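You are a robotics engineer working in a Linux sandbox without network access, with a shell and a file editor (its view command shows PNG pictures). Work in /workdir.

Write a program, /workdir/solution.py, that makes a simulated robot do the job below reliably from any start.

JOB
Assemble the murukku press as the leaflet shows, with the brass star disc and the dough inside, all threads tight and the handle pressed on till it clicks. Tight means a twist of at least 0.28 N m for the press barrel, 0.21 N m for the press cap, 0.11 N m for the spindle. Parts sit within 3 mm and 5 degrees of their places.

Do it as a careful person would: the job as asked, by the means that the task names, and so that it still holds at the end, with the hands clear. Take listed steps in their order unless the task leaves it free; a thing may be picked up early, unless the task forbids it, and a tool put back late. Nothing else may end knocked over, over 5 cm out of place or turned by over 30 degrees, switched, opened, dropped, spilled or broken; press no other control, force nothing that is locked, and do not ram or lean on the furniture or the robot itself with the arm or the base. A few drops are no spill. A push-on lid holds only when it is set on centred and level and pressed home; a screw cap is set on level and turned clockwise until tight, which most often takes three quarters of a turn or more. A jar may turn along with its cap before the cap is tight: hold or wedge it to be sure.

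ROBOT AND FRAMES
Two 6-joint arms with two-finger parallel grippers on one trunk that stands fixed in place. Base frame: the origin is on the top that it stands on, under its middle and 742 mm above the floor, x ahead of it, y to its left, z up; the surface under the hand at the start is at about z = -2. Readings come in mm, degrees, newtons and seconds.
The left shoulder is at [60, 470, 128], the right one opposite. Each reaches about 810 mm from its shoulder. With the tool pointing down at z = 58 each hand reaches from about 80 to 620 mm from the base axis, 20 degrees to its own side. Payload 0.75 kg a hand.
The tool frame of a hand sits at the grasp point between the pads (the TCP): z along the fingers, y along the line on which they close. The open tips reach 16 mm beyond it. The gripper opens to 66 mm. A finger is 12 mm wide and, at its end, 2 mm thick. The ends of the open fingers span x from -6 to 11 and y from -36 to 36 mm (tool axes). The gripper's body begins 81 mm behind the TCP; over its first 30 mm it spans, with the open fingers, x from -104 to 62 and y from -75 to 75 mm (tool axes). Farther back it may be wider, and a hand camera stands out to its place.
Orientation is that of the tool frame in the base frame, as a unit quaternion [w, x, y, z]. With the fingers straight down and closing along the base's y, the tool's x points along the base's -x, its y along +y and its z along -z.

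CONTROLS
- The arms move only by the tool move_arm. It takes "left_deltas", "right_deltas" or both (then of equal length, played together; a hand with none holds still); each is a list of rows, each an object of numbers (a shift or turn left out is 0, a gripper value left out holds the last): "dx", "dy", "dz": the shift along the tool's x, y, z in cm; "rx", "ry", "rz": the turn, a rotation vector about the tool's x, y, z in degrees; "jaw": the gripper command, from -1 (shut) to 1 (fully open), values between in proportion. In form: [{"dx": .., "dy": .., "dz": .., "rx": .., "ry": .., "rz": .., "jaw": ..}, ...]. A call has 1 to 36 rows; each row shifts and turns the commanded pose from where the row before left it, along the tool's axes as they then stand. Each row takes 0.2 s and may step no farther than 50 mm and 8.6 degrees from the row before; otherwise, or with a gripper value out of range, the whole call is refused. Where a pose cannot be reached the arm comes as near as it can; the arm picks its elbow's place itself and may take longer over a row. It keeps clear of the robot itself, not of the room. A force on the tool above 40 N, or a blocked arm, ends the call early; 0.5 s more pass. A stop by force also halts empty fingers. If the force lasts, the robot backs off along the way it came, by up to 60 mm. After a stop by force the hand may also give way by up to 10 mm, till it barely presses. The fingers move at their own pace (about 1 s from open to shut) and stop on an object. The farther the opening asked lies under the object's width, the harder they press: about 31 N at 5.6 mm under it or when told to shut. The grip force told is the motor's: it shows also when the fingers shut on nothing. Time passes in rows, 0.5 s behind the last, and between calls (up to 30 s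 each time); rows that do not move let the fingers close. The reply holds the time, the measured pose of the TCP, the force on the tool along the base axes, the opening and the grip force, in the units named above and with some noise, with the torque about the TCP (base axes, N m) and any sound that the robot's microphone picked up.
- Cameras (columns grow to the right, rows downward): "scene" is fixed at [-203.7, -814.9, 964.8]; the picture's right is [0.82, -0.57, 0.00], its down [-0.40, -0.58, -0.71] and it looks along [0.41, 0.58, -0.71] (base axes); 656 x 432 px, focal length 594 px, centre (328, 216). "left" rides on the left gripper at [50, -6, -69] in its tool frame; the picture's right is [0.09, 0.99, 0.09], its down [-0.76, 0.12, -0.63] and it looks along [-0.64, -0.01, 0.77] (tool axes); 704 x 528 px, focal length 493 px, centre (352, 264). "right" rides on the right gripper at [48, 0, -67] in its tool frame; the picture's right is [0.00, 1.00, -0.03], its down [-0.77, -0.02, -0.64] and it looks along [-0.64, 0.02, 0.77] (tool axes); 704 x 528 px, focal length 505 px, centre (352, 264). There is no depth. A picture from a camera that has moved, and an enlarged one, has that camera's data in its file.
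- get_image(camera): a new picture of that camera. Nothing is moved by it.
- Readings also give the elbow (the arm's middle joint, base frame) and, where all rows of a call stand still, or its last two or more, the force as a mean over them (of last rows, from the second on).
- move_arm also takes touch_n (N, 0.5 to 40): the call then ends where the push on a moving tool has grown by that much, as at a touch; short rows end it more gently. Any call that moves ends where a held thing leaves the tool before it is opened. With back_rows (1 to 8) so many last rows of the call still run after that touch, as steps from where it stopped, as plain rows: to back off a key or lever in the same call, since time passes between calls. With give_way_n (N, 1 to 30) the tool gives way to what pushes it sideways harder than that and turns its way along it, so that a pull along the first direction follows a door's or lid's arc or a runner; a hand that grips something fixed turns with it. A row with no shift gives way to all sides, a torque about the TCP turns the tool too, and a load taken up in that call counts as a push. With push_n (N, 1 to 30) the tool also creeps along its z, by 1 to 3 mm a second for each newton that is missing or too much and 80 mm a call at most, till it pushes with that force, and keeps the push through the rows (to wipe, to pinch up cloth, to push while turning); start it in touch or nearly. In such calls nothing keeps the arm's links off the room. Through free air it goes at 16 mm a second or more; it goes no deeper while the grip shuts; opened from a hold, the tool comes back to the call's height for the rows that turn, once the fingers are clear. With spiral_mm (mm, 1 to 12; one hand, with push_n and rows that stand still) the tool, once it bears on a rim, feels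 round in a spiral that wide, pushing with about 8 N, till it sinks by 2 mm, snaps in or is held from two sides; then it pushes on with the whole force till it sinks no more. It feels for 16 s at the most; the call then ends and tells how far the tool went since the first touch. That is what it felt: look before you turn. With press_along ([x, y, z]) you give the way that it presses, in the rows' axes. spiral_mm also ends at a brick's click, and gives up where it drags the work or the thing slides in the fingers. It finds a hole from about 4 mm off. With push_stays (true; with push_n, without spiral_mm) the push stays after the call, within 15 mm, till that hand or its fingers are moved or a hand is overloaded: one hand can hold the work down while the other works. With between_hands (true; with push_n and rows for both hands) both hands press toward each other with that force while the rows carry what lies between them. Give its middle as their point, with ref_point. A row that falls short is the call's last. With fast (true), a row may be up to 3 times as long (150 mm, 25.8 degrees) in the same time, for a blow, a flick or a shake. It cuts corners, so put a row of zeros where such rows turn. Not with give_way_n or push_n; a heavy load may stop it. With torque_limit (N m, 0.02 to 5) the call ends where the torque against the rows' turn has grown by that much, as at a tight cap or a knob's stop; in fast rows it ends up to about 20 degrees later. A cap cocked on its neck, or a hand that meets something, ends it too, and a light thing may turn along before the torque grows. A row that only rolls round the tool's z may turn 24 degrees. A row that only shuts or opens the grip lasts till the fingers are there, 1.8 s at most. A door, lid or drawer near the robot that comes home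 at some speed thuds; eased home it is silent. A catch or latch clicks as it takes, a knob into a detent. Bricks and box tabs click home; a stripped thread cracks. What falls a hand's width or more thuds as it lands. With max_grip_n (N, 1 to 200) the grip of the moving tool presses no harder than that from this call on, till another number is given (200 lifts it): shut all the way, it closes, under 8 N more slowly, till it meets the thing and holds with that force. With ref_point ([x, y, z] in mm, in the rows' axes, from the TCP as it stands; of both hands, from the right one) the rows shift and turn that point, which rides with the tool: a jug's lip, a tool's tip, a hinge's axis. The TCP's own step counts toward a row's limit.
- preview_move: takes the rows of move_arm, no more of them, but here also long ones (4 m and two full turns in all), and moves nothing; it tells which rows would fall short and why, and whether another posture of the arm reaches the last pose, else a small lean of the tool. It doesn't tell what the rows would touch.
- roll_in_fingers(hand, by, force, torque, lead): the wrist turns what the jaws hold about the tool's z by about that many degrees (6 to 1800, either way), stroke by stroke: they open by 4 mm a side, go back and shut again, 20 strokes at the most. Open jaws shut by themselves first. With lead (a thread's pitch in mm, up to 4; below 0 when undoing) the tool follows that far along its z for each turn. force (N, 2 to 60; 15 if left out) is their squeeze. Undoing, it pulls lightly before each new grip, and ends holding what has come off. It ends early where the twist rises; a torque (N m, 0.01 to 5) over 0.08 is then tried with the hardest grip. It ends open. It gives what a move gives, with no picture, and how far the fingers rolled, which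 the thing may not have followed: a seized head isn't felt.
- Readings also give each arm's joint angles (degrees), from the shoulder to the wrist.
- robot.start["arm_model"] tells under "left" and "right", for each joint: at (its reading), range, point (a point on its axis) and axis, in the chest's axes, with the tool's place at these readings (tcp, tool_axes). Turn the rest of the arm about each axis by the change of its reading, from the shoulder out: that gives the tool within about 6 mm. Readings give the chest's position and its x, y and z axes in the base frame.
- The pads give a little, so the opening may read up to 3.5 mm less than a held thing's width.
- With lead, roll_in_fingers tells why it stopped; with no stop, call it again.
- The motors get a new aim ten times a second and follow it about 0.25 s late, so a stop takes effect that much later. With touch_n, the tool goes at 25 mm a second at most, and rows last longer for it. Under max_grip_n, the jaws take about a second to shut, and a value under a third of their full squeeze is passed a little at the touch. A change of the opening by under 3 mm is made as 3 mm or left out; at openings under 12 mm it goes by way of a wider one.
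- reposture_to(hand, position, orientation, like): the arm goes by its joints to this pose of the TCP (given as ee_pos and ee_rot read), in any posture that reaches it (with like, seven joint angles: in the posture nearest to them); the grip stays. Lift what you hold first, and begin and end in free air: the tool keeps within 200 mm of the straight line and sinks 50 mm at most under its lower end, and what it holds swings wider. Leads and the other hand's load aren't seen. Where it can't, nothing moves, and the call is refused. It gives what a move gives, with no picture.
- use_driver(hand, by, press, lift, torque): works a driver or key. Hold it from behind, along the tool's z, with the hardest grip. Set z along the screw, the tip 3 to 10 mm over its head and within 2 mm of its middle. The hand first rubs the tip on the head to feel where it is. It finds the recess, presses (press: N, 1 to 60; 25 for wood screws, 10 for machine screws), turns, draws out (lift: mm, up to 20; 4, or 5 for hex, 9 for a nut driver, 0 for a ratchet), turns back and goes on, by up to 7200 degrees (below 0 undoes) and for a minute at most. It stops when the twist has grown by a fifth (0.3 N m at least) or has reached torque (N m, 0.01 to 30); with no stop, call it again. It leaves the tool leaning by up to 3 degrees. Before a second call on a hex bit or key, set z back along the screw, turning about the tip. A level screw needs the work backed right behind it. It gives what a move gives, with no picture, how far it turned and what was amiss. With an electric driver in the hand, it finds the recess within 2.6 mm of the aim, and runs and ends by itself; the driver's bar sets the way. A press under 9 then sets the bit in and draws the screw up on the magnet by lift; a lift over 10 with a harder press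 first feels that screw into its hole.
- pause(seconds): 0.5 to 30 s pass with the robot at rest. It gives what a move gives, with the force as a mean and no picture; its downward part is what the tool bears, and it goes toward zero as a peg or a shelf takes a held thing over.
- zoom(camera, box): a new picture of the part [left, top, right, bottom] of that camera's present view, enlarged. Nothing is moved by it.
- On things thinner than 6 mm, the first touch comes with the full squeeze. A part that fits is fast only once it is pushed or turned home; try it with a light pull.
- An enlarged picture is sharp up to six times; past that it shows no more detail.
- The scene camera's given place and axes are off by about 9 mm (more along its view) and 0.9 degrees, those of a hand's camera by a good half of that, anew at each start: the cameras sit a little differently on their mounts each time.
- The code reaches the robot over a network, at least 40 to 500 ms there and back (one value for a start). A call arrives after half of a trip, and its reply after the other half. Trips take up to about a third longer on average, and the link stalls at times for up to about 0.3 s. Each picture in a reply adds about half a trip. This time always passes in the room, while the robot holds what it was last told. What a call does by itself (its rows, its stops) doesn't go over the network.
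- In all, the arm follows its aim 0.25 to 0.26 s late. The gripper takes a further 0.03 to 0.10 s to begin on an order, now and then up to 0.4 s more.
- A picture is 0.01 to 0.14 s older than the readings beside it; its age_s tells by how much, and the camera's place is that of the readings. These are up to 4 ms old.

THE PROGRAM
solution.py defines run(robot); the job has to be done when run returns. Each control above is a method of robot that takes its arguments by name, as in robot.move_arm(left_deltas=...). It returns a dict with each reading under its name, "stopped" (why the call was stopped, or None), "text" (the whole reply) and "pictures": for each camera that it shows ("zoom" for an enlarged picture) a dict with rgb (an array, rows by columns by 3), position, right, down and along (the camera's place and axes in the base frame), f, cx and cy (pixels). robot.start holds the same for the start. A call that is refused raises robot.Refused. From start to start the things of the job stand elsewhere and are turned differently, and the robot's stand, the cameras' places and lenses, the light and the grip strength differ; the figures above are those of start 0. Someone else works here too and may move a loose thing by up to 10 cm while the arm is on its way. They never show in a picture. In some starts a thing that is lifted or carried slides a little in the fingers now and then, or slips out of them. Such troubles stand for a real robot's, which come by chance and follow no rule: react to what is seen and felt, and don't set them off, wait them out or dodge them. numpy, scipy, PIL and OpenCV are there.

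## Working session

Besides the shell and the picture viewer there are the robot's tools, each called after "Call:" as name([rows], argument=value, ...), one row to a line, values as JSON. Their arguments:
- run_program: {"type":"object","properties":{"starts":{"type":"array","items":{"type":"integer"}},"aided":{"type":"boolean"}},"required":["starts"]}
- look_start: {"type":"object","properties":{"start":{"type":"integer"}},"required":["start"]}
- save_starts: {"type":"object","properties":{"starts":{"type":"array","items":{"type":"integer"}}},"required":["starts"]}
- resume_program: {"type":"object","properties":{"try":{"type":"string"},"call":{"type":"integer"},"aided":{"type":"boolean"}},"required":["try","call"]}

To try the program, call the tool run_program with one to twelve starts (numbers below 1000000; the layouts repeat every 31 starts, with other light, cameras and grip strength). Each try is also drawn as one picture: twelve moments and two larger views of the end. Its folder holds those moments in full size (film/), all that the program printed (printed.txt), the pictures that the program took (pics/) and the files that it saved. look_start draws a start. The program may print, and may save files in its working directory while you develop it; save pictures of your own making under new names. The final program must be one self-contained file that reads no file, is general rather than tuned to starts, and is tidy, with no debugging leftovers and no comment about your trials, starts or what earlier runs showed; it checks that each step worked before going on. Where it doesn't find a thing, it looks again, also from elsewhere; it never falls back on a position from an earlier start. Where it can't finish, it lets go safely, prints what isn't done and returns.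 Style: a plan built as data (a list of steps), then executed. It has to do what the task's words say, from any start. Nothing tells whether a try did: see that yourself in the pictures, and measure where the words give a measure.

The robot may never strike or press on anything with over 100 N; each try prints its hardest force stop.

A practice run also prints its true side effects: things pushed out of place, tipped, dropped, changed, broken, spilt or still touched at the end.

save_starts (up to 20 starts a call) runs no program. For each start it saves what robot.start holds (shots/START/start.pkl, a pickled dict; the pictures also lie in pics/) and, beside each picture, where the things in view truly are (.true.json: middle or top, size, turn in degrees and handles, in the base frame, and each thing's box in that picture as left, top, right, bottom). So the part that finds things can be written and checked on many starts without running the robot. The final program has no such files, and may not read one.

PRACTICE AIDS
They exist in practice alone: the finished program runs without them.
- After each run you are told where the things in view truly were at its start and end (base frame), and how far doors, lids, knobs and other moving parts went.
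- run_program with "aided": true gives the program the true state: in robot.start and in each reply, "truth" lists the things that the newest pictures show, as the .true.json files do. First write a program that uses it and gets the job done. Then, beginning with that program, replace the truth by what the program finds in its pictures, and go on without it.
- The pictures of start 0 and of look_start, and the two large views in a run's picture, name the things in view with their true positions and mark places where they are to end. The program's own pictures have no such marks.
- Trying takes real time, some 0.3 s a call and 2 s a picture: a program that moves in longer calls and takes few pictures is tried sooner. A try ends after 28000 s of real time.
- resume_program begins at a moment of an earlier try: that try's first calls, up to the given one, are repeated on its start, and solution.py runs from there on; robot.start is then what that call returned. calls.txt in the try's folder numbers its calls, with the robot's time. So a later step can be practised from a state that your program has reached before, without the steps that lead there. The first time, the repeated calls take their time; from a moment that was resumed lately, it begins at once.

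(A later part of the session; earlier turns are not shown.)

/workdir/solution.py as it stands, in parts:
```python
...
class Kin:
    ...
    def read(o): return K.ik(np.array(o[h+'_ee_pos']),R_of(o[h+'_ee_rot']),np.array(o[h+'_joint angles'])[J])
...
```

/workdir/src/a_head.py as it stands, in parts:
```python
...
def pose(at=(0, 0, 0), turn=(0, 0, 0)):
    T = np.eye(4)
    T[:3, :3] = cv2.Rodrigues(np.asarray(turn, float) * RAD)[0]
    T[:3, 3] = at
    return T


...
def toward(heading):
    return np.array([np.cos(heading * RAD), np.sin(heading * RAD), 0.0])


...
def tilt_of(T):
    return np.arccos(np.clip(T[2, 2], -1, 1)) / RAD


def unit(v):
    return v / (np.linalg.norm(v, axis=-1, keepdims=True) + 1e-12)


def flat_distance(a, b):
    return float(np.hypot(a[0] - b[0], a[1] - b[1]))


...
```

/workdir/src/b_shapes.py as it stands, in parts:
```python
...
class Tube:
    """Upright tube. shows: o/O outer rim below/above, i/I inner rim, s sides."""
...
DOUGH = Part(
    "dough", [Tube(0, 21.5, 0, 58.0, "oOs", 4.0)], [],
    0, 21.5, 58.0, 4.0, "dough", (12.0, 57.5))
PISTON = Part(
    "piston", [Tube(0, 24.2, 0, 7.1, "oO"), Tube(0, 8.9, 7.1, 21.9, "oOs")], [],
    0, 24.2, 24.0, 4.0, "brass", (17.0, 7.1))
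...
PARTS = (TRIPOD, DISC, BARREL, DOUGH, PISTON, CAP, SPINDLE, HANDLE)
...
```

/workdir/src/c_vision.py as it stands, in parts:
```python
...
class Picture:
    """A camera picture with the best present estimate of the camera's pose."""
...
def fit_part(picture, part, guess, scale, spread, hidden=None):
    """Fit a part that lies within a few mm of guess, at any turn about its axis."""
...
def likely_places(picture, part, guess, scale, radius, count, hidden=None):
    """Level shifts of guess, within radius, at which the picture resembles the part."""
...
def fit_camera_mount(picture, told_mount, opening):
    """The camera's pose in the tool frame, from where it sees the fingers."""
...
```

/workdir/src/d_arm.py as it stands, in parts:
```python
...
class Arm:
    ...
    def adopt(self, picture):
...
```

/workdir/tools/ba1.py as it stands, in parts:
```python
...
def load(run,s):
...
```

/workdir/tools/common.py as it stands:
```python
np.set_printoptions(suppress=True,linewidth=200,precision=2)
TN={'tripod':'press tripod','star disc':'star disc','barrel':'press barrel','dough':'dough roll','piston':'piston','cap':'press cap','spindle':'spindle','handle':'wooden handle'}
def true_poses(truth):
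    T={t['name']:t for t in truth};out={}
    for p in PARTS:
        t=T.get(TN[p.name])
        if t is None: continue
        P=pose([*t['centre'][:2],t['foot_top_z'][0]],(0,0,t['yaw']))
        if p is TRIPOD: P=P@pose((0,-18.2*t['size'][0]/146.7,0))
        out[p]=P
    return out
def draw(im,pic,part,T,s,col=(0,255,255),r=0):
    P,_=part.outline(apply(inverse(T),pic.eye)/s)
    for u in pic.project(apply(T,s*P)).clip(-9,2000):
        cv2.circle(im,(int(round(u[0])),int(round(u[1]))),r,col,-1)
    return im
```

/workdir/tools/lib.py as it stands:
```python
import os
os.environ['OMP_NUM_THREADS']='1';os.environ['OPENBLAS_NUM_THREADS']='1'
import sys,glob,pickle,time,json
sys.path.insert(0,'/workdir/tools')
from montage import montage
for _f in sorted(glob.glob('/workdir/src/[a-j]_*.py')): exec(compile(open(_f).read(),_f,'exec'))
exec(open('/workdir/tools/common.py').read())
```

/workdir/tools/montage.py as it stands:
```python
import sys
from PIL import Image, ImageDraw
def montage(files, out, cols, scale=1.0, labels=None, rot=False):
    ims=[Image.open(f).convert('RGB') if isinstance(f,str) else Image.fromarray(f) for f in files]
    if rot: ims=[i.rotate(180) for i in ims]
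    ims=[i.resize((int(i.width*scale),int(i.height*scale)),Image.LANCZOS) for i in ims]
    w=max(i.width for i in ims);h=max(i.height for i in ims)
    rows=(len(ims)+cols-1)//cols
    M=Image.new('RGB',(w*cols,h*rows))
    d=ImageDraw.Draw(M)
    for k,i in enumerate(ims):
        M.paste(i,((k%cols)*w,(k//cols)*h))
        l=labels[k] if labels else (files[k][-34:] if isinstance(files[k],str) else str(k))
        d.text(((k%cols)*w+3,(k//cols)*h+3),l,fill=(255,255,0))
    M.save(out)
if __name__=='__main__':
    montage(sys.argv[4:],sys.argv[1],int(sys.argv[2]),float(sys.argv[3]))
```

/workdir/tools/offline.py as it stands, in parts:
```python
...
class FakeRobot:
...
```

```bash
cd /workdir && python - <<'E'
s=open('src/b_shapes.py').read()
s=s.replace('[Tube(0, 21.5, 0, 58.0, "oOs", 4.0)]','[Tube(0, 21.5, 0, 50, "os", 4.6), Tube(0, 18.5, 50, 58.0, "O")]')
s=s.replace('[Tube(0, 24.2, 0, 7.1, "oO"), Tube(0, 8.9, 7.1, 21.9, "oOs")]','[Tube(0, 24.2, 0, 7.1, "oO"), Tube(0, 8.9, 7.1, 21.9, "oOs")]')
open('src/b_shapes.py','w').write(s)
E
cat > tmp/t5.py <<'E'
__name__='x'
exec(open('/workdir/tools/offline.py').read())
rows=[]
t0=time.time()
for st in range(int(sys.argv[1]),40,2):
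    S=pickle.load(open(f'shots/{st}/start.pkl','rb'))
    tr={}
    for f in glob.glob(f'shots/{st}/pics/*.true.json'):
        j=json.load(open(f)); j=j if isinstance(j,list) else j.get('things',j)
        for t in j: tr[t['name']]=t
    TP=true_poses(list(tr.values()))
    for h in('left','right'):
        a=Arm(FakeRobot(S),h);a.mount,_=fit_camera_mount(Picture(S['pictures'][h]),a.mount,a.opening)
        p=a.adopt(Picture(S['pictures'][h]))
        for part in PARTS:
            g=pose((300,0,-4+part.rest))
            for c in likely_places(p,part,g,1.0,450,3):
                f=fit_part(p,part,c,1.0,(10,10,15,3,3,10))
                if f and f.in_view>0.5 and f.quality>0.55:
                    ok=part in TP and np.arccos(unit(f.pose[:3,3]-p.eye)@unit(TP[part][:3,3]-p.eye))/RAD<9
                    rows.append((part.name,ok,round(f.quality,2),round(f.in_view,2),st,h,round(tilt_of(f.pose),1),round(f.pose[2,3]-g[2,3])))
pickle.dump(rows,open(f'tmp/rows{sys.argv[1]}.pkl','wb'));print(time.time()-t0)
E
python tmp/t5.py 0 & python tmp/t5.py 1; wait
python - <<'E'
import pickle
R=pickle.load(open('/workdir/tmp/rows0.pkl','rb'))+pickle.load(open('/workdir/tmp/rows1.pkl','rb'))
for n in sorted({r[0] for r in R}):
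    print(n)
    best={}
    for r in R:
        if r[0]==n and r[1]: best[r[4:6]]=max(best.get(r[4:6],(0,)),r[2:4])
    print('  true ',sorted(best.values()))
    print('  false',sorted([(r[2],r[3],r[4],r[5][0],float(r[6]),r[7]) for r in R if r[0]==n and not r[1]])[::-1][:8])
E
```

```text
103.33292198181152
107.01073837280273
barrel
  true  [(0.56, 1.0), (0.58, 1.0), (0.6, 1.0), (0.6, 1.0), (0.62, 1.0), (0.66, 0.86), (0.66, 1.0), (0.66, 1.0), (0.67, 1.0), (0.71, 0.9), (0.75, 1.0), (0.75, 1.0), (0.76, 1.0), (0.86, 0.85), (0.92, 1.0), (0.94, 0.9), (0.94, 1.0), (0.96, 1.0), (0.98, 1.0), (1.0, 0.82)]
  false [(0.72, 0.56, 19, 'r', 0.7, -10), (0.65, 0.91, 36, 'r', 3.2, 8), (0.64, 1.0, 30, 'l', 2.7, 3), (0.62, 1.0, 23, 'r', 2.8, 1), (0.59, 1.0, 19, 'l', 2.5, 9), (0.59, 0.92, 22, 'r', 3.3, 2), (0.59, 0.71, 22, 'r', 3.0, 4), (0.58, 0.85, 32, 'r', 3.6, 7)]
cap
  true  [(0.57, 1.0), (0.62, 0.99), (0.63, 1.0), (0.79, 0.68), (0.79, 1.0), (0.82, 0.56), (0.84, 0.9), (0.84, 0.97), (0.86, 0.58), (0.86, 1.0), (0.87, 0.92), (0.88, 1.0), (0.88, 1.0), (0.88, 1.0), (0.89, 1.0), (0.89, 1.0), (0.9, 0.75), (0.9, 1.0), (0.9, 1.0), (0.9, 1.0), (0.91, 1.0), (0.91, 1.0), (0.91, 1.0), (0.92, 0.98), (0.92, 1.0), (0.93, 0.69), (0.93, 0.73), (0.93, 1.0), (0.94, 0.87), (0.94, 0.94), (0.96, 0.72), (0.96, 1.0)]
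  false [(0.58, 0.82, 37, 'l', 0.2, 5)]
dough
  true  [(0.67, 1.0), (0.68, 1.0), (0.68, 1.0), (0.71, 0.81), (0.71, 0.85), (0.75, 1.0), (0.78, 1.0), (0.89, 0.88), (0.91, 0.77), (0.92, 1.0), (0.93, 0.58), (0.93, 1.0), (0.93, 1.0), (0.94, 0.59), (0.94, 1.0), (0.96, 0.59), (0.97, 0.6), (0.97, 1.0)]
  false [(0.66, 1.0, 7, 'r', 3.6, 3), (0.65, 0.8, 24, 'r', 3.5, 4), (0.64, 0.76, 37, 'r', 2.2, 2), (0.63, 1.0, 24, 'l', 1.9, -1), (0.63, 1.0, 11, 'l', 1.4, 5), (0.61, 1.0, 11, 'r', 2.3, 7), (0.61, 1.0, 7, 'r', 4.1, 9), (0.58, 0.87, 6, 'r', 5.3, 3)]
handle
  true  [(0.85, 0.96), (0.96, 0.92), (0.97, 0.84)]
  false [(0.66, 1.0, 32, 'r', 1.7, -1), (0.61, 1.0, 3, 'r', 0.7, -1), (0.59, 1.0, 28, 'r', 2.5, -3), (0.58, 1.0, 18, 'r', 2.7, -2), (0.58, 1.0, 9, 'r', 2.5, -4), (0.57, 1.0, 23, 'r', 1.4, -7), (0.56, 1.0, 2, 'r', 1.9, -6)]
piston
  true  [(0.9, 0.55), (0.92, 0.5), (0.92, 0.79), (0.95, 1.0), (0.98, 0.94)]
  false [(0.65, 1.0, 24, 'l', 3.6, -4), (0.62, 1.0, 34, 'l', 2.8, 2), (0.61, 1.0, 39, 'l', 3.8, 28), (0.61, 1.0, 31, 'l', 2.6, -7), (0.6, 1.0, 12, 'l', 2.4, -1), (0.59, 1.0, 38, 'l', 4.8, -2), (0.59, 1.0, 2, 'l', 4.8, -8), (0.59, 1.0, 0, 'l', 1.7, -3)]
spindle
  true  [(0.8, 1.0), (0.8, 1.0), (0.83, 0.93), (0.85, 1.0)]
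  false [(0.58, 0.62, 30, 'l', 2.1, -10)]
star disc
  true  [(0.67, 1.0), (0.99, 1.0), (1.0, 0.53), (1.0, 0.62), (1.0, 0.62), (1.0, 0.67), (1.0, 0.74), (1.0, 1.0)]
  false [(0.71, 1.0, 25, 'r', 3.8, 27), (0.67, 1.0, 26, 'r', 4.2, 9), (0.67, 0.55, 27, 'r', 2.3, -25), (0.66, 1.0, 31, 'r', 3.0, 21), (0.64, 0.98, 15, 'r', 4.4, 18), (0.6, 0.7, 8, 'r', 2.1, 16), (0.59, 0.51, 3, 'r', 2.5, 17), (0.57, 0.83, 32, 'l', 3.5, 2)]
tripod
  true  [(0.57, 0.96), (0.59, 0.8), (0.81, 0.53), (0.81, 0.88), (0.85, 0.7), (0.85, 0.73), (0.86, 0.54), (0.86, 0.56), (0.86, 0.74), (0.86, 0.76), (0.86, 1.0), (0.87, 0.8), (0.88, 0.71), (0.89, 0.52), (0.89, 0.67), (0.89, 0.97), (0.91, 0.74), (0.91, 0.92), (0.92, 0.55), (0.92, 0.79), (0.92, 0.82), (0.92, 0.86), (0.92, 0.93), (0.93, 0.73), (0.94, 0.95), (0.95, 0.89), (0.97, 0.63), (0.97, 0.84), (0.97, 0.88)]
  false [(0.65, 1.0, 30, 'l', 2.4, -4), (0.6, 0.61, 37, 'l', 4.2, -1), (0.59, 0.81, 27, 'l', 4.0, -1), (0.58, 0.88, 17, 'l', 6.4, -5), (0.55, 0.56, 6, 'l', 3.0, -3)]
```

```bash
cd /workdir && cat > tools/truths.py <<'E'
import json,glob
def truth_of(st):
    tr={}
    for f in glob.glob(f'/workdir/shots/{st}/pics/*.true.json'):
        j=json.load(open(f)); j=j if isinstance(j,list) else j.get('things',j)
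        for t in j: tr[t['name']]=t
    return tr
E
cat > tmp/t6.py <<'E'
exec(open('/workdir/tools/lib.py').read())
from truths import truth_of
for st in range(31):
    tr=truth_of(st);TP=true_poses(list(tr.values()))
    lf=tr.get('murukku press leaflet')
    if not lf: print(st,'none');continue
    n=toward(lf['yaw']+90);c=np.array(lf['centre'])
    d={p.name:round((c-T[:3,3])@n-96) for p,T in TP.items()}
    k=sorted(d,key=d.get)[:3]
    pp=list(TP.items());mind=sorted((round(flat_distance(a[1][:3,3],b[1][:3,3])),a[0].name,b[0].name) for i,a in enumerate(pp) for b in pp[:i])[:2]
    print(st,lf['centre'][:2],lf['yaw'],[(x,d[x]) for x in k],mind,set(tr)-set(TN.values())-{'disc tray','noodle disc','murukku press leaflet','spindle tray'})
E
python tmp/t6.py; cat tools/layouts.py | head -50; ls tmp
```

```text
0 [626.0, -109.0] -94.0 [('barrel', 115), ('cap', 122), ('dough', 132)] [(79, 'dough', 'barrel'), (92, 'handle', 'piston')] set()
1 [573.0, -53.0] -79.0 [('barrel', 77), ('dough', 86), ('spindle', 109)] [(96, 'spindle', 'cap'), (105, 'handle', 'spindle')] set()
2 [604.0, 23.0] -84.0 [('spindle', 88), ('dough', 112), ('cap', 114)] [(98, 'handle', 'piston'), (105, 'dough', 'barrel')] set()
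3 [627.0, 47.0] -87.0 [('dough', 121), ('barrel', 133), ('cap', 148)] [(95, 'spindle', 'cap'), (103, 'handle', 'piston')] set()
4 [633.0, 139.0] -94.0 [('tripod', 108), ('cap', 108), ('dough', 114)] [(100, 'dough', 'barrel'), (114, 'handle', 'spindle')] set()
5 [552.0, 43.0] -89.0 [('spindle', 76), ('cap', 81), ('barrel', 112)] [(83, 'spindle', 'cap'), (120, 'dough', 'barrel')] set()
6 [537.0, 44.0] -76.0 [('cap', 99), ('spindle', 109), ('dough', 129)] [(79, 'spindle', 'cap'), (90, 'handle', 'piston')] set()
7 [596.0, -116.0] -98.0 [('barrel', 96), ('dough', 110), ('spindle', 123)] [(89, 'spindle', 'cap'), (109, 'handle', 'piston')] set()
8 [615.0, 18.0] -97.0 [('barrel', 86), ('dough', 95), ('cap', 112)] [(68, 'dough', 'barrel'), (83, 'handle', 'piston')] set()
9 [574.0, 34.0] -82.0 [('spindle', 77), ('barrel', 110), ('cap', 112)] [(91, 'spindle', 'cap'), (111, 'handle', 'piston')] set()
10 [573.0, 61.0] -94.0 [('cap', 69), ('spindle', 75), ('barrel', 98)] [(86, 'spindle', 'cap'), (114, 'handle', 'spindle')] set()
11 [620.0, 16.0] -98.0 [('spindle', 66), ('cap', 74), ('barrel', 117)] [(77, 'dough', 'barrel'), (78, 'spindle', 'cap')] set()
12 [618.0, 8.0] -96.0 [('barrel', 98), ('cap', 111), ('tripod', 135)] [(110, 'handle', 'piston'), (112, 'handle', 'spindle')] set()
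13 [518.0, 121.0] -80.0 [('spindle', 74), ('cap', 98), ('barrel', 105)] [(95, 'handle', 'piston'), (103, 'spindle', 'cap')] set()
14 [589.0, -55.0] -94.0 [('spindle', 76), ('cap', 111), ('barrel', 131)] [(105, 'handle', 'piston'), (106, 'handle', 'spindle')] set()
15 [587.0, -66.0] -89.0 [('barrel', 105), ('cap', 114), ('tripod', 127)] [(68, 'spindle', 'cap'), (77, 'handle', 'spindle')] set()
16 [579.0, 12.0] -85.0 [('dough', 86), ('barrel', 97), ('cap', 102)] [(93, 'spindle', 'cap'), (101, 'dough', 'barrel')] set()
17 [539.0, -3.0] -86.0 [('spindle', 70), ('cap', 80), ('barrel', 110)] [(107, 'dough', 'barrel'), (109, 'handle', 'piston')] set()
18 [532.0, -44.0] -81.0 [('cap', 80), ('spindle', 108), ('barrel', 135)] [(88, 'spindle', 'cap'), (97, 'handle', 'piston')] set()
19 [549.0, 24.0] -84.0 [('tripod', 82), ('cap', 120), ('barrel', 136)] [(90, 'dough', 'barrel'), (92, 'handle', 'piston')] set()
20 [560.0, -100.0] -87.0 [('spindle', 88), ('tripod', 93), ('dough', 97)] [(67, 'dough', 'barrel'), (110, 'spindle', 'cap')] set()
21 [516.0, 29.0] -80.0 [('cap', 90), ('spindle', 97), ('barrel', 101)] [(101, 'dough', 'barrel'), (111, 'spindle', 'cap')] set()
22 [566.0, 29.0] -77.0 [('cap', 76), ('spindle', 91), ('tripod', 115)] [(98, 'dough', 'barrel'), (102, 'handle', 'piston')] set()
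23 [551.0, 0.0] -89.0 [('spindle', 87), ('cap', 97), ('dough', 117)] [(76, 'dough', 'barrel'), (95, 'spindle', 'cap')] set()
24 [626.0, -70.0] -96.0 [('cap', 90), ('spindle', 103), ('barrel', 112)] [(83, 'handle', 'piston'), (87, 'dough', 'barrel')] set()
25 [558.0, 3.0] -85.0 [('barrel', 111), ('cap', 112), ('spindle', 132)] [(98, 'handle', 'piston'), (105, 'spindle', 'cap')] set()
26 [575.0, -32.0] -82.0 [('barrel', 108), ('dough', 117), ('spindle', 118)] [(60, 'spindle', 'cap'), (78, 'dough', 'barrel')] set()
27 [548.0, -15.0] -78.0 [('spindle', 101), ('cap', 104), ('tripod', 106)] [(95, 'handle', 'piston'), (106, 'spindle', 'cap')] set()
28 [583.0, -61.0] -88.0 [('barrel', 77), ('dough', 102), ('spindle', 120)] [(94, 'spindle', 'cap'), (110, 'dough', 'barrel')] set()
29 [616.0, -141.0] -89.0 [('barrel', 81), ('dough', 81), ('spindle', 92)] [(109, 'handle', 'piston'), (113, 'spindle', 'cap')] set()
30 [552.0, -13.0] -80.0 [('dough', 93), ('barrel', 99), ('spindle', 112)] [(102, 'dough', 'barrel'), (122, 'spindle', 'cap')] set()
exec(open('/workdir/src/kin0.py').read())
import json,cv2,sys
sys.path.insert(0,'tools');from montage import montage
ims=[]
for s in range(31):
    T={}
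    for ss in(s,s+31):
      for c in ['scene','left','right']:
        try:
            for t in json.load(open(f'shots/{ss}/pics/000_{c}.true.json'))['things']: T[t['name']]=t
        except FileNotFoundError: pass
    im=np.full((270,400,3),40,np.uint8);k=.4
    px=lambda p:(int(200-p[1]*k),int(250-p[0]*k))
    sc=T['press tripod']['size'][0]/146.7
    for n,t in T.items():
        if 'size' not in t: continue
        c=np.array(t['centre']);R=Rz(t['yaw'])
        if n=='press tripod':
            c=c+R@[0,-18.3*sc,0];cv2.circle(im,px(c),int(36*sc*k),(255,200,0),1);tc=c
            for a in(90,210,330): cv2.circle(im,px(c+R@Rz(a)@[73*sc,0,0]),4,(255,200,0),-1)
        elif t['size'][0]==t['size'][1]: cv2.circle(im,px(c),int(t['size'][0]/2*k),(255,255,255) if n=='spindle' else (200,160,0),-1)
        else: cv2.polylines(im,[np.array([px(c+R@(np.array([a,b,0])*t['size'])/2) for a,b in((1,1),(1,-1),(-1,-1),(-1,1))])],True,(200,200,200))
    z=T['press tripod']['foot_top_z'][0]
    rr=np.sqrt(591**2-(243*sc+19+z+72)**2);rl=np.sqrt(591**2-(157*sc+5+z+72)**2)
    cv2.circle(im,px([60,-470]),int(rr*k),(255,80,80),1);cv2.circle(im,px([60,470]),int(rl*k),(80,160,255),1);cv2.circle(im,px([0,0]),20,(150,150,150),-1)
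    ims.append(im[:,30:370])
    extra=[n for n in T if n not in('press tripod','star disc','dough roll','piston','press barrel','press cap','spindle','wooden handle','disc tray','noodle disc','spindle tray','murukku press leaflet')]
    if extra: print(s,[(n,T[n]['centre']) for n in extra])
montage(ims,'tmp/m.png',6)
L=pickle.load(open('runs/005_start11/log.pkl','rb'))
print(sorted([(o['left_joint angles'][3],o['left_joint angles'][5]) for o in L])[:6])
print([o['text'][:300] for o in L if o['left_joint angles'][3]<15][:2])
ba.pkl
calpics.pkl
m.png
m2.png
rows0.pkl
rows1.pkl
t1.py
t2.py
t3.py
t4.py
t5.py
t6.py
```

```bash
cd /workdir && python tools/layouts.py >/dev/null; python - <<'E'
import pickle
S=pickle.load(open('/workdir/shots/0/start.pkl','rb'))
print(S['arm_model']['right']); print(S['arm_model']['left']); print(S['text'])
E
```

```text
{'at': [50.0, 5.97, 0.0, 78.36, -0.03, 96.25, 49.92], 'range': [[-175.0, 175.0], [-104.0, 70.0], [0.0, 0.0], [2.0, 178.0], [-175.0, 175.0], [-105.0, 126.0], [-175.0, 175.0]], 'point': [[60.0, -470.0, -48.0], [60.0, -470.0, 0.0], [60.0, -470.0, 0.0], [118.1, -400.7, 292.2], [246.1, -248.2, 312.0], [310.0, -172.0, 321.8], [309.4, -172.9, 217.1]], 'axis': [[0.0, 0.0, 1.0], [-0.7661, 0.6427, 0.0], [0.0, 0.0, 0.0], [-0.7661, 0.6427, 0.0], [0.6396, 0.7623, 0.0987], [-0.766, 0.6428, -0.0006], [-0.0061, -0.0082, -0.9999]], 'slides': [False, False, False, False, False, False, False], 'tcp': [308.9, -173.6, 122.1], 'tool_axes': [[-1.0, -0.0005, 0.0053], [-0.0006, 1.0, -0.0082], [-0.0053, -0.0082, -1.0]]}
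{'at': [52.58, 22.08, 0.0, 55.45, 0.1, 103.32, 52.47], 'range': [[-175.0, 175.0], [-104.0, 70.0], [0.0, 0.0], [2.0, 178.0], [-175.0, 175.0], [-105.0, 126.0], [-175.0, 175.0]], 'point': [[60.0, 470.0, -48.0], [60.0, 470.0, 0.0], [60.0, 470.0, 0.0], [162.1, 336.6, 255.6], [280.7, 181.5, 298.8], [340.1, 103.9, 320.4], [339.0, 105.1, 215.7]], 'axis': [[0.0, 0.0, -1.0], [0.7942, 0.6076, 0.0], [0.0, 0.0, 0.0], [0.7942, 0.6076, 0.0], [-0.5933, 0.7755, -0.2159], [0.7945, 0.6073, -0.0017], [0.0104, -0.0109, 0.9999]], 'slides': [False, False, False, False, False, False, False], 'tcp': [338.0, 106.1, 120.7], 'tool_axes': [[-1.0, 0.0015, 0.0097], [0.0016, 0.9999, 0.0108], [-0.0096, 0.0109, -0.9999]]}
time: 0.0
left_ee_pos: [338.1, 106.1, 248.6]
left_ee_rot: [-0.005, 0.001, 1.0, 0.005]
left_contact_force: [-0.5, 0.4, -0.1]
left_ft_torque: [-0.02, -0.08, -0.01]
left_opening: 66.0
left_grip_force: 0.0
left_joint angles: [52.6, 22.1, 0.0, 55.4, 0.1, 103.3, 52.5]
left_elbow: [162.0, 336.9, 383.9]
right_ee_pos: [308.9, -174.0, 250.2]
right_ee_rot: [-0.003, 0.0, 1.0, -0.004]
right_contact_force: [0.2, 0.3, -0.3]
right_ft_torque: [0.01, 0.01, 0.0]
right_opening: 66.0
right_grip_force: 0.2
right_joint angles: [50.0, 6.0, 0.0, 78.4, 0.0, 96.2, 49.9]
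right_elbow: [118.0, -400.9, 420.1]
chest position: [-0.1, 0.1, 128.0]
chest axes: [[1.0, -0.0004, 0.0], [0.0004, 1.0, 0.0], [0.0, 0.0, 1.0]]
```

View /workdir/tmp/m.png

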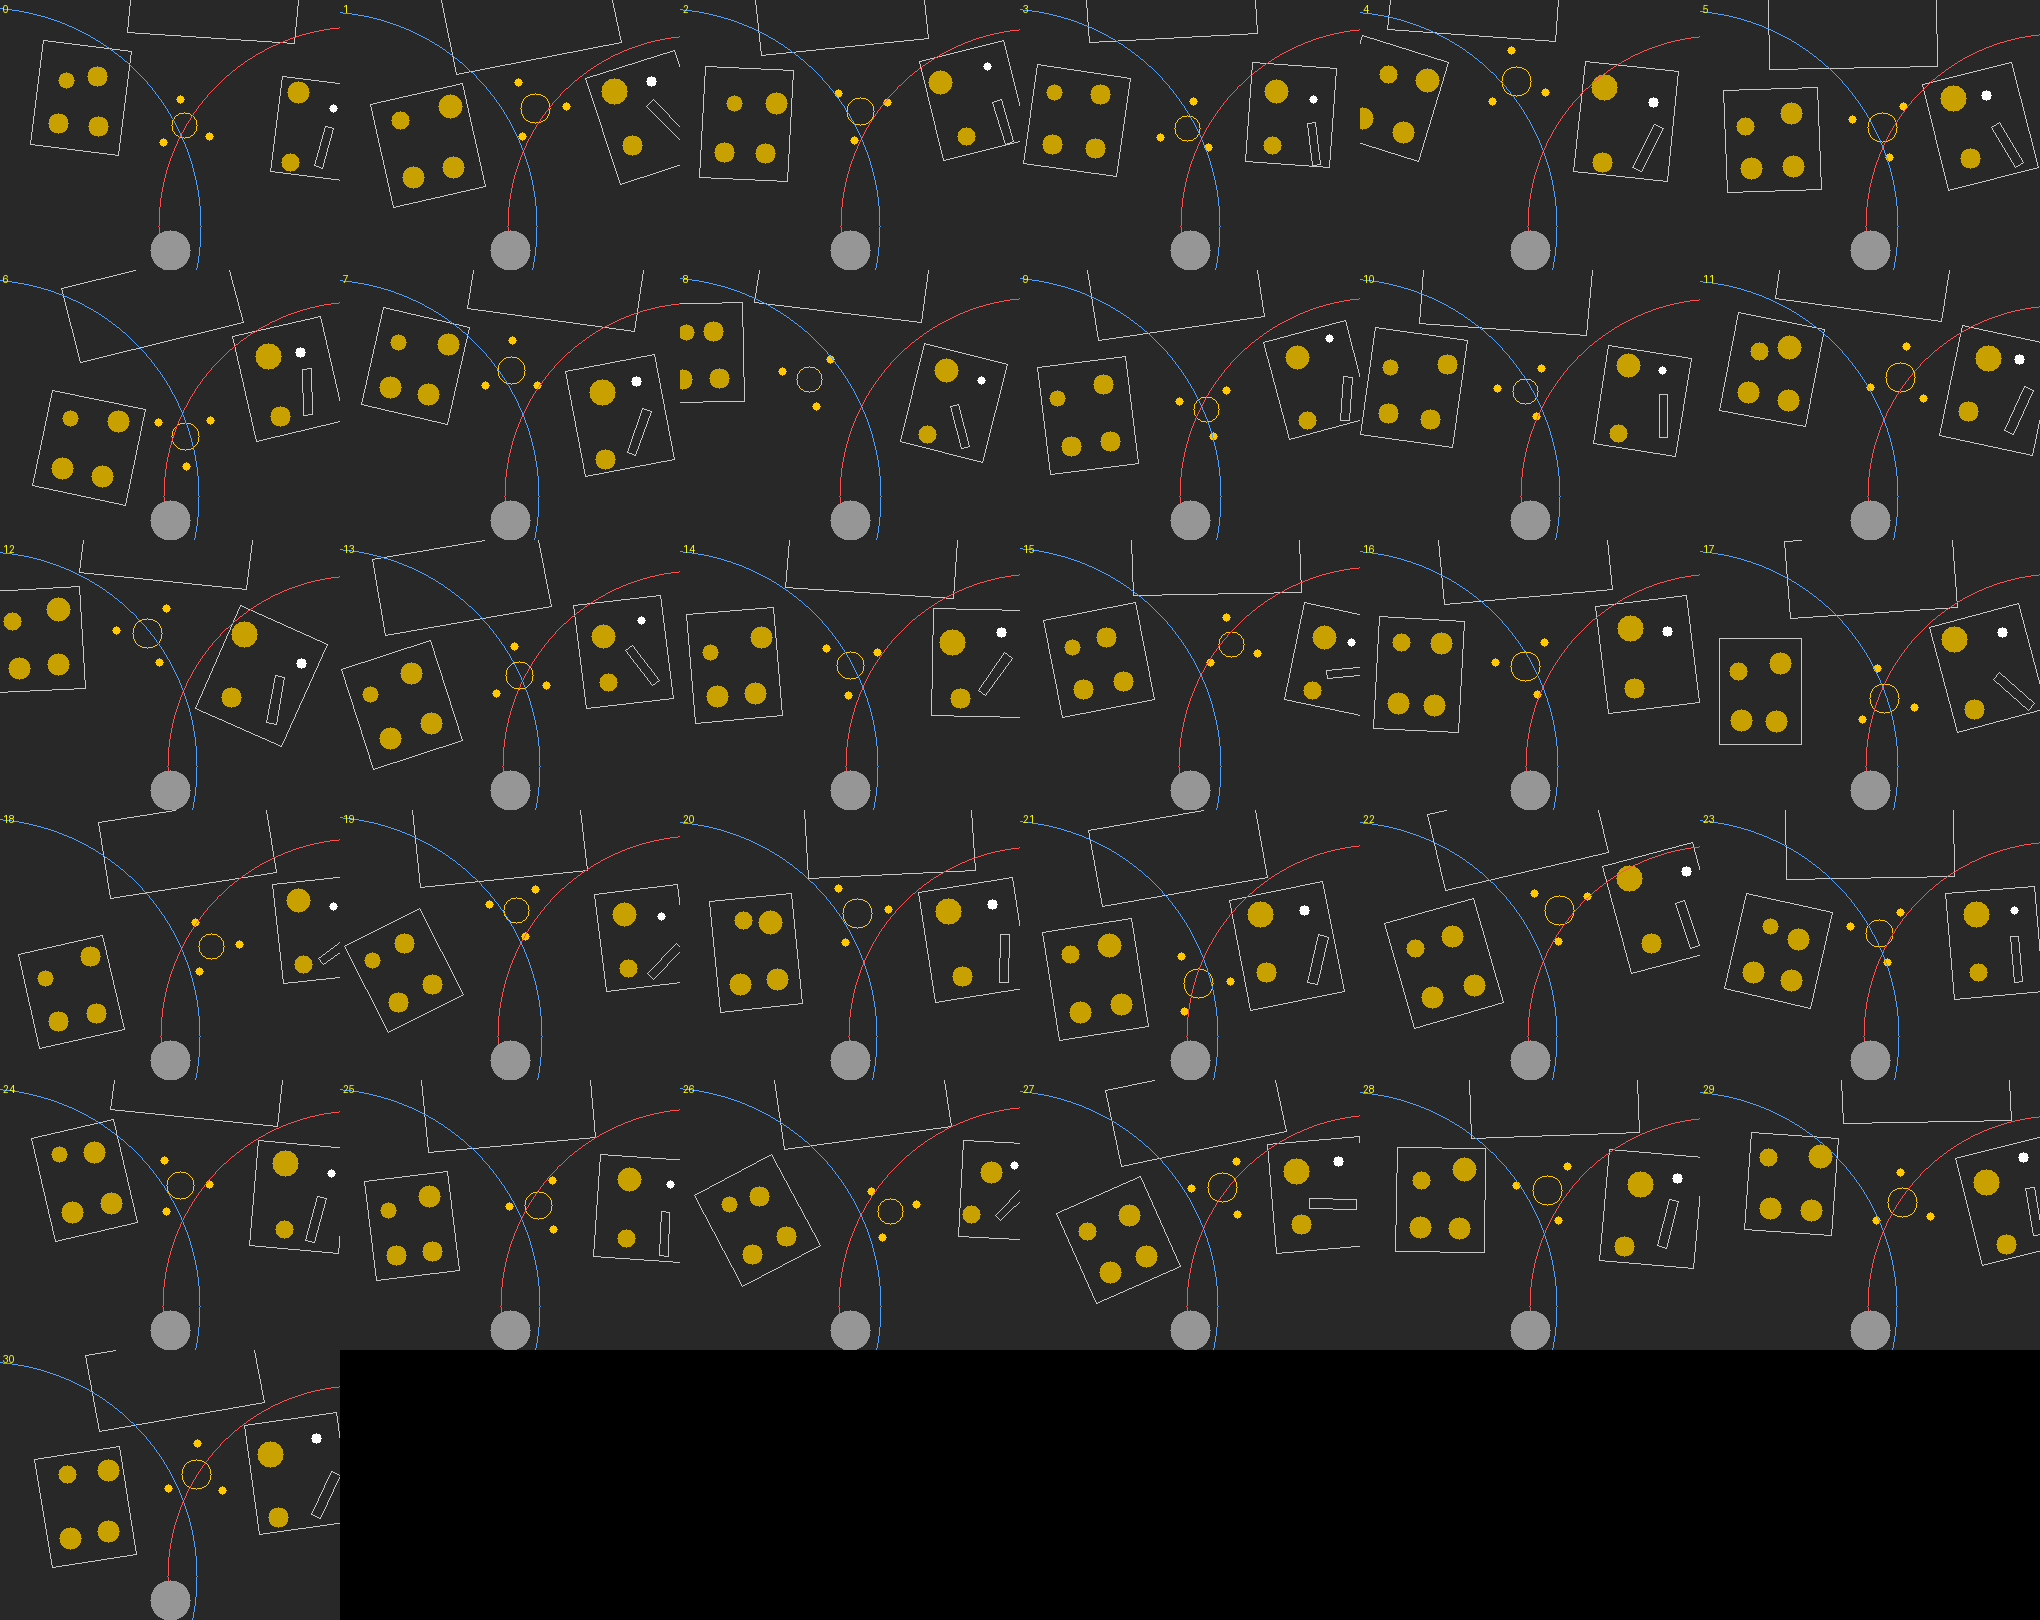

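```bash
cd /workdir && head -c 1500 runs/005_start2/calls.txt; echo; head -c 1500 runs/004_start2/calls.txt; ls runs/006_start2; cat runs/006_start2/out.txt 2>/dev/null| head -50 | cut -c1-220
```

```text
1 1.6 s move_arm
2 2.9 s move_arm
3 4.1 s move_arm
4 5.4 s move_arm
5 6.6 s move_arm
6 7.9 s move_arm
7 9.1 s move_arm
8 10.4 s move_arm
9 11.6 s move_arm
10 12.9 s move_arm
11 13.0 s get_image
12 14.3 s move_arm
13 15.6 s move_arm
14 16.8 s move_arm
15 18.1 s move_arm
16 19.3 s move_arm
17 20.6 s move_arm
18 20.7 s get_image
19 22.1 s move_arm
20 23.3 s move_arm
21 24.6 s move_arm
22 25.8 s move_arm
23 27.0 s move_arm
24 28.3 s move_arm
25 29.6 s move_arm
26 30.8 s move_arm
27 31.0 s get_image
28 32.3 s move_arm
29 33.5 s move_arm
30 34.8 s move_arm
31 36.0 s move_arm
32 37.3 s move_arm
33 38.6 s move_arm
34 38.7 s get_image
35 40.0 s move_arm
36 41.2 s move_arm
37 42.5 s move_arm
38 43.8 s move_arm
39 45.0 s move_arm
40 46.3 s move_arm
41 47.5 s move_arm
42 48.8 s move_arm
43 49.0 s get_image
44 50.3 s move_arm
45 51.6 s move_arm
46 52.8 s move_arm
47 54.1 s move_arm
48 55.4 s move_arm
49 56.6 s move_arm
50 56.7 s get_image
51 58.1 s move_arm
52 59.3 s move_arm
53 60.6 s move_arm
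54 61.8 s move_arm
55 63.1 s move_arm
56 64.3 s move_arm
57 65.6 s move_arm
58 66.8 s move_arm
59 67.0 s get_image
60 68.3 s move_arm
61 69.8 s move_arm
62 71.0 s move_arm
63 72.3 s move_arm
64 73.5 s move_arm
65 74.7 s move_arm
66 74.9 s get_image
67 76.2 s move_arm
68 77.5 s move_arm
69 78.8 s move_arm
70 80.0 s move_arm
71 81.2 s move_arm
72 82.5 s move_arm
73 83.7 s move_arm
74 85.0 s move_arm
75 85.1 s get_image
76 86.5 s move_arm
77 87.7 s move_arm
78 89.0 s move_arm
79 90.2 s move_arm
80 91.
1 1.6 s move_arm
2 1.8 s get_image
3 2.7 s move_arm
4 2.8 s get_image
5 3.8 s move_arm
6 3.9 s get_image
7 4.8 s move_arm
8 5.0 s get_image
9 5.9 s move_arm
10 6.0 s get_image
11 7.0 s move_arm
12 7.1 s get_image
13 8.0 s move_arm
14 8.1 s get_image
15 9.9 s move_arm
16 10.0 s get_image
17 11.8 s move_arm
18 11.9 s get_image
19 15.5 s move_arm
20 15.6 s get_image
21 21.6 s move_arm
22 21.8 s get_image
23 23.3 s move_arm
24 23.4 s get_image
25 25.2 s move_arm
26 25.3 s get_image
calls.txt
film
film.png
pics
printed.txt
solution.py
```

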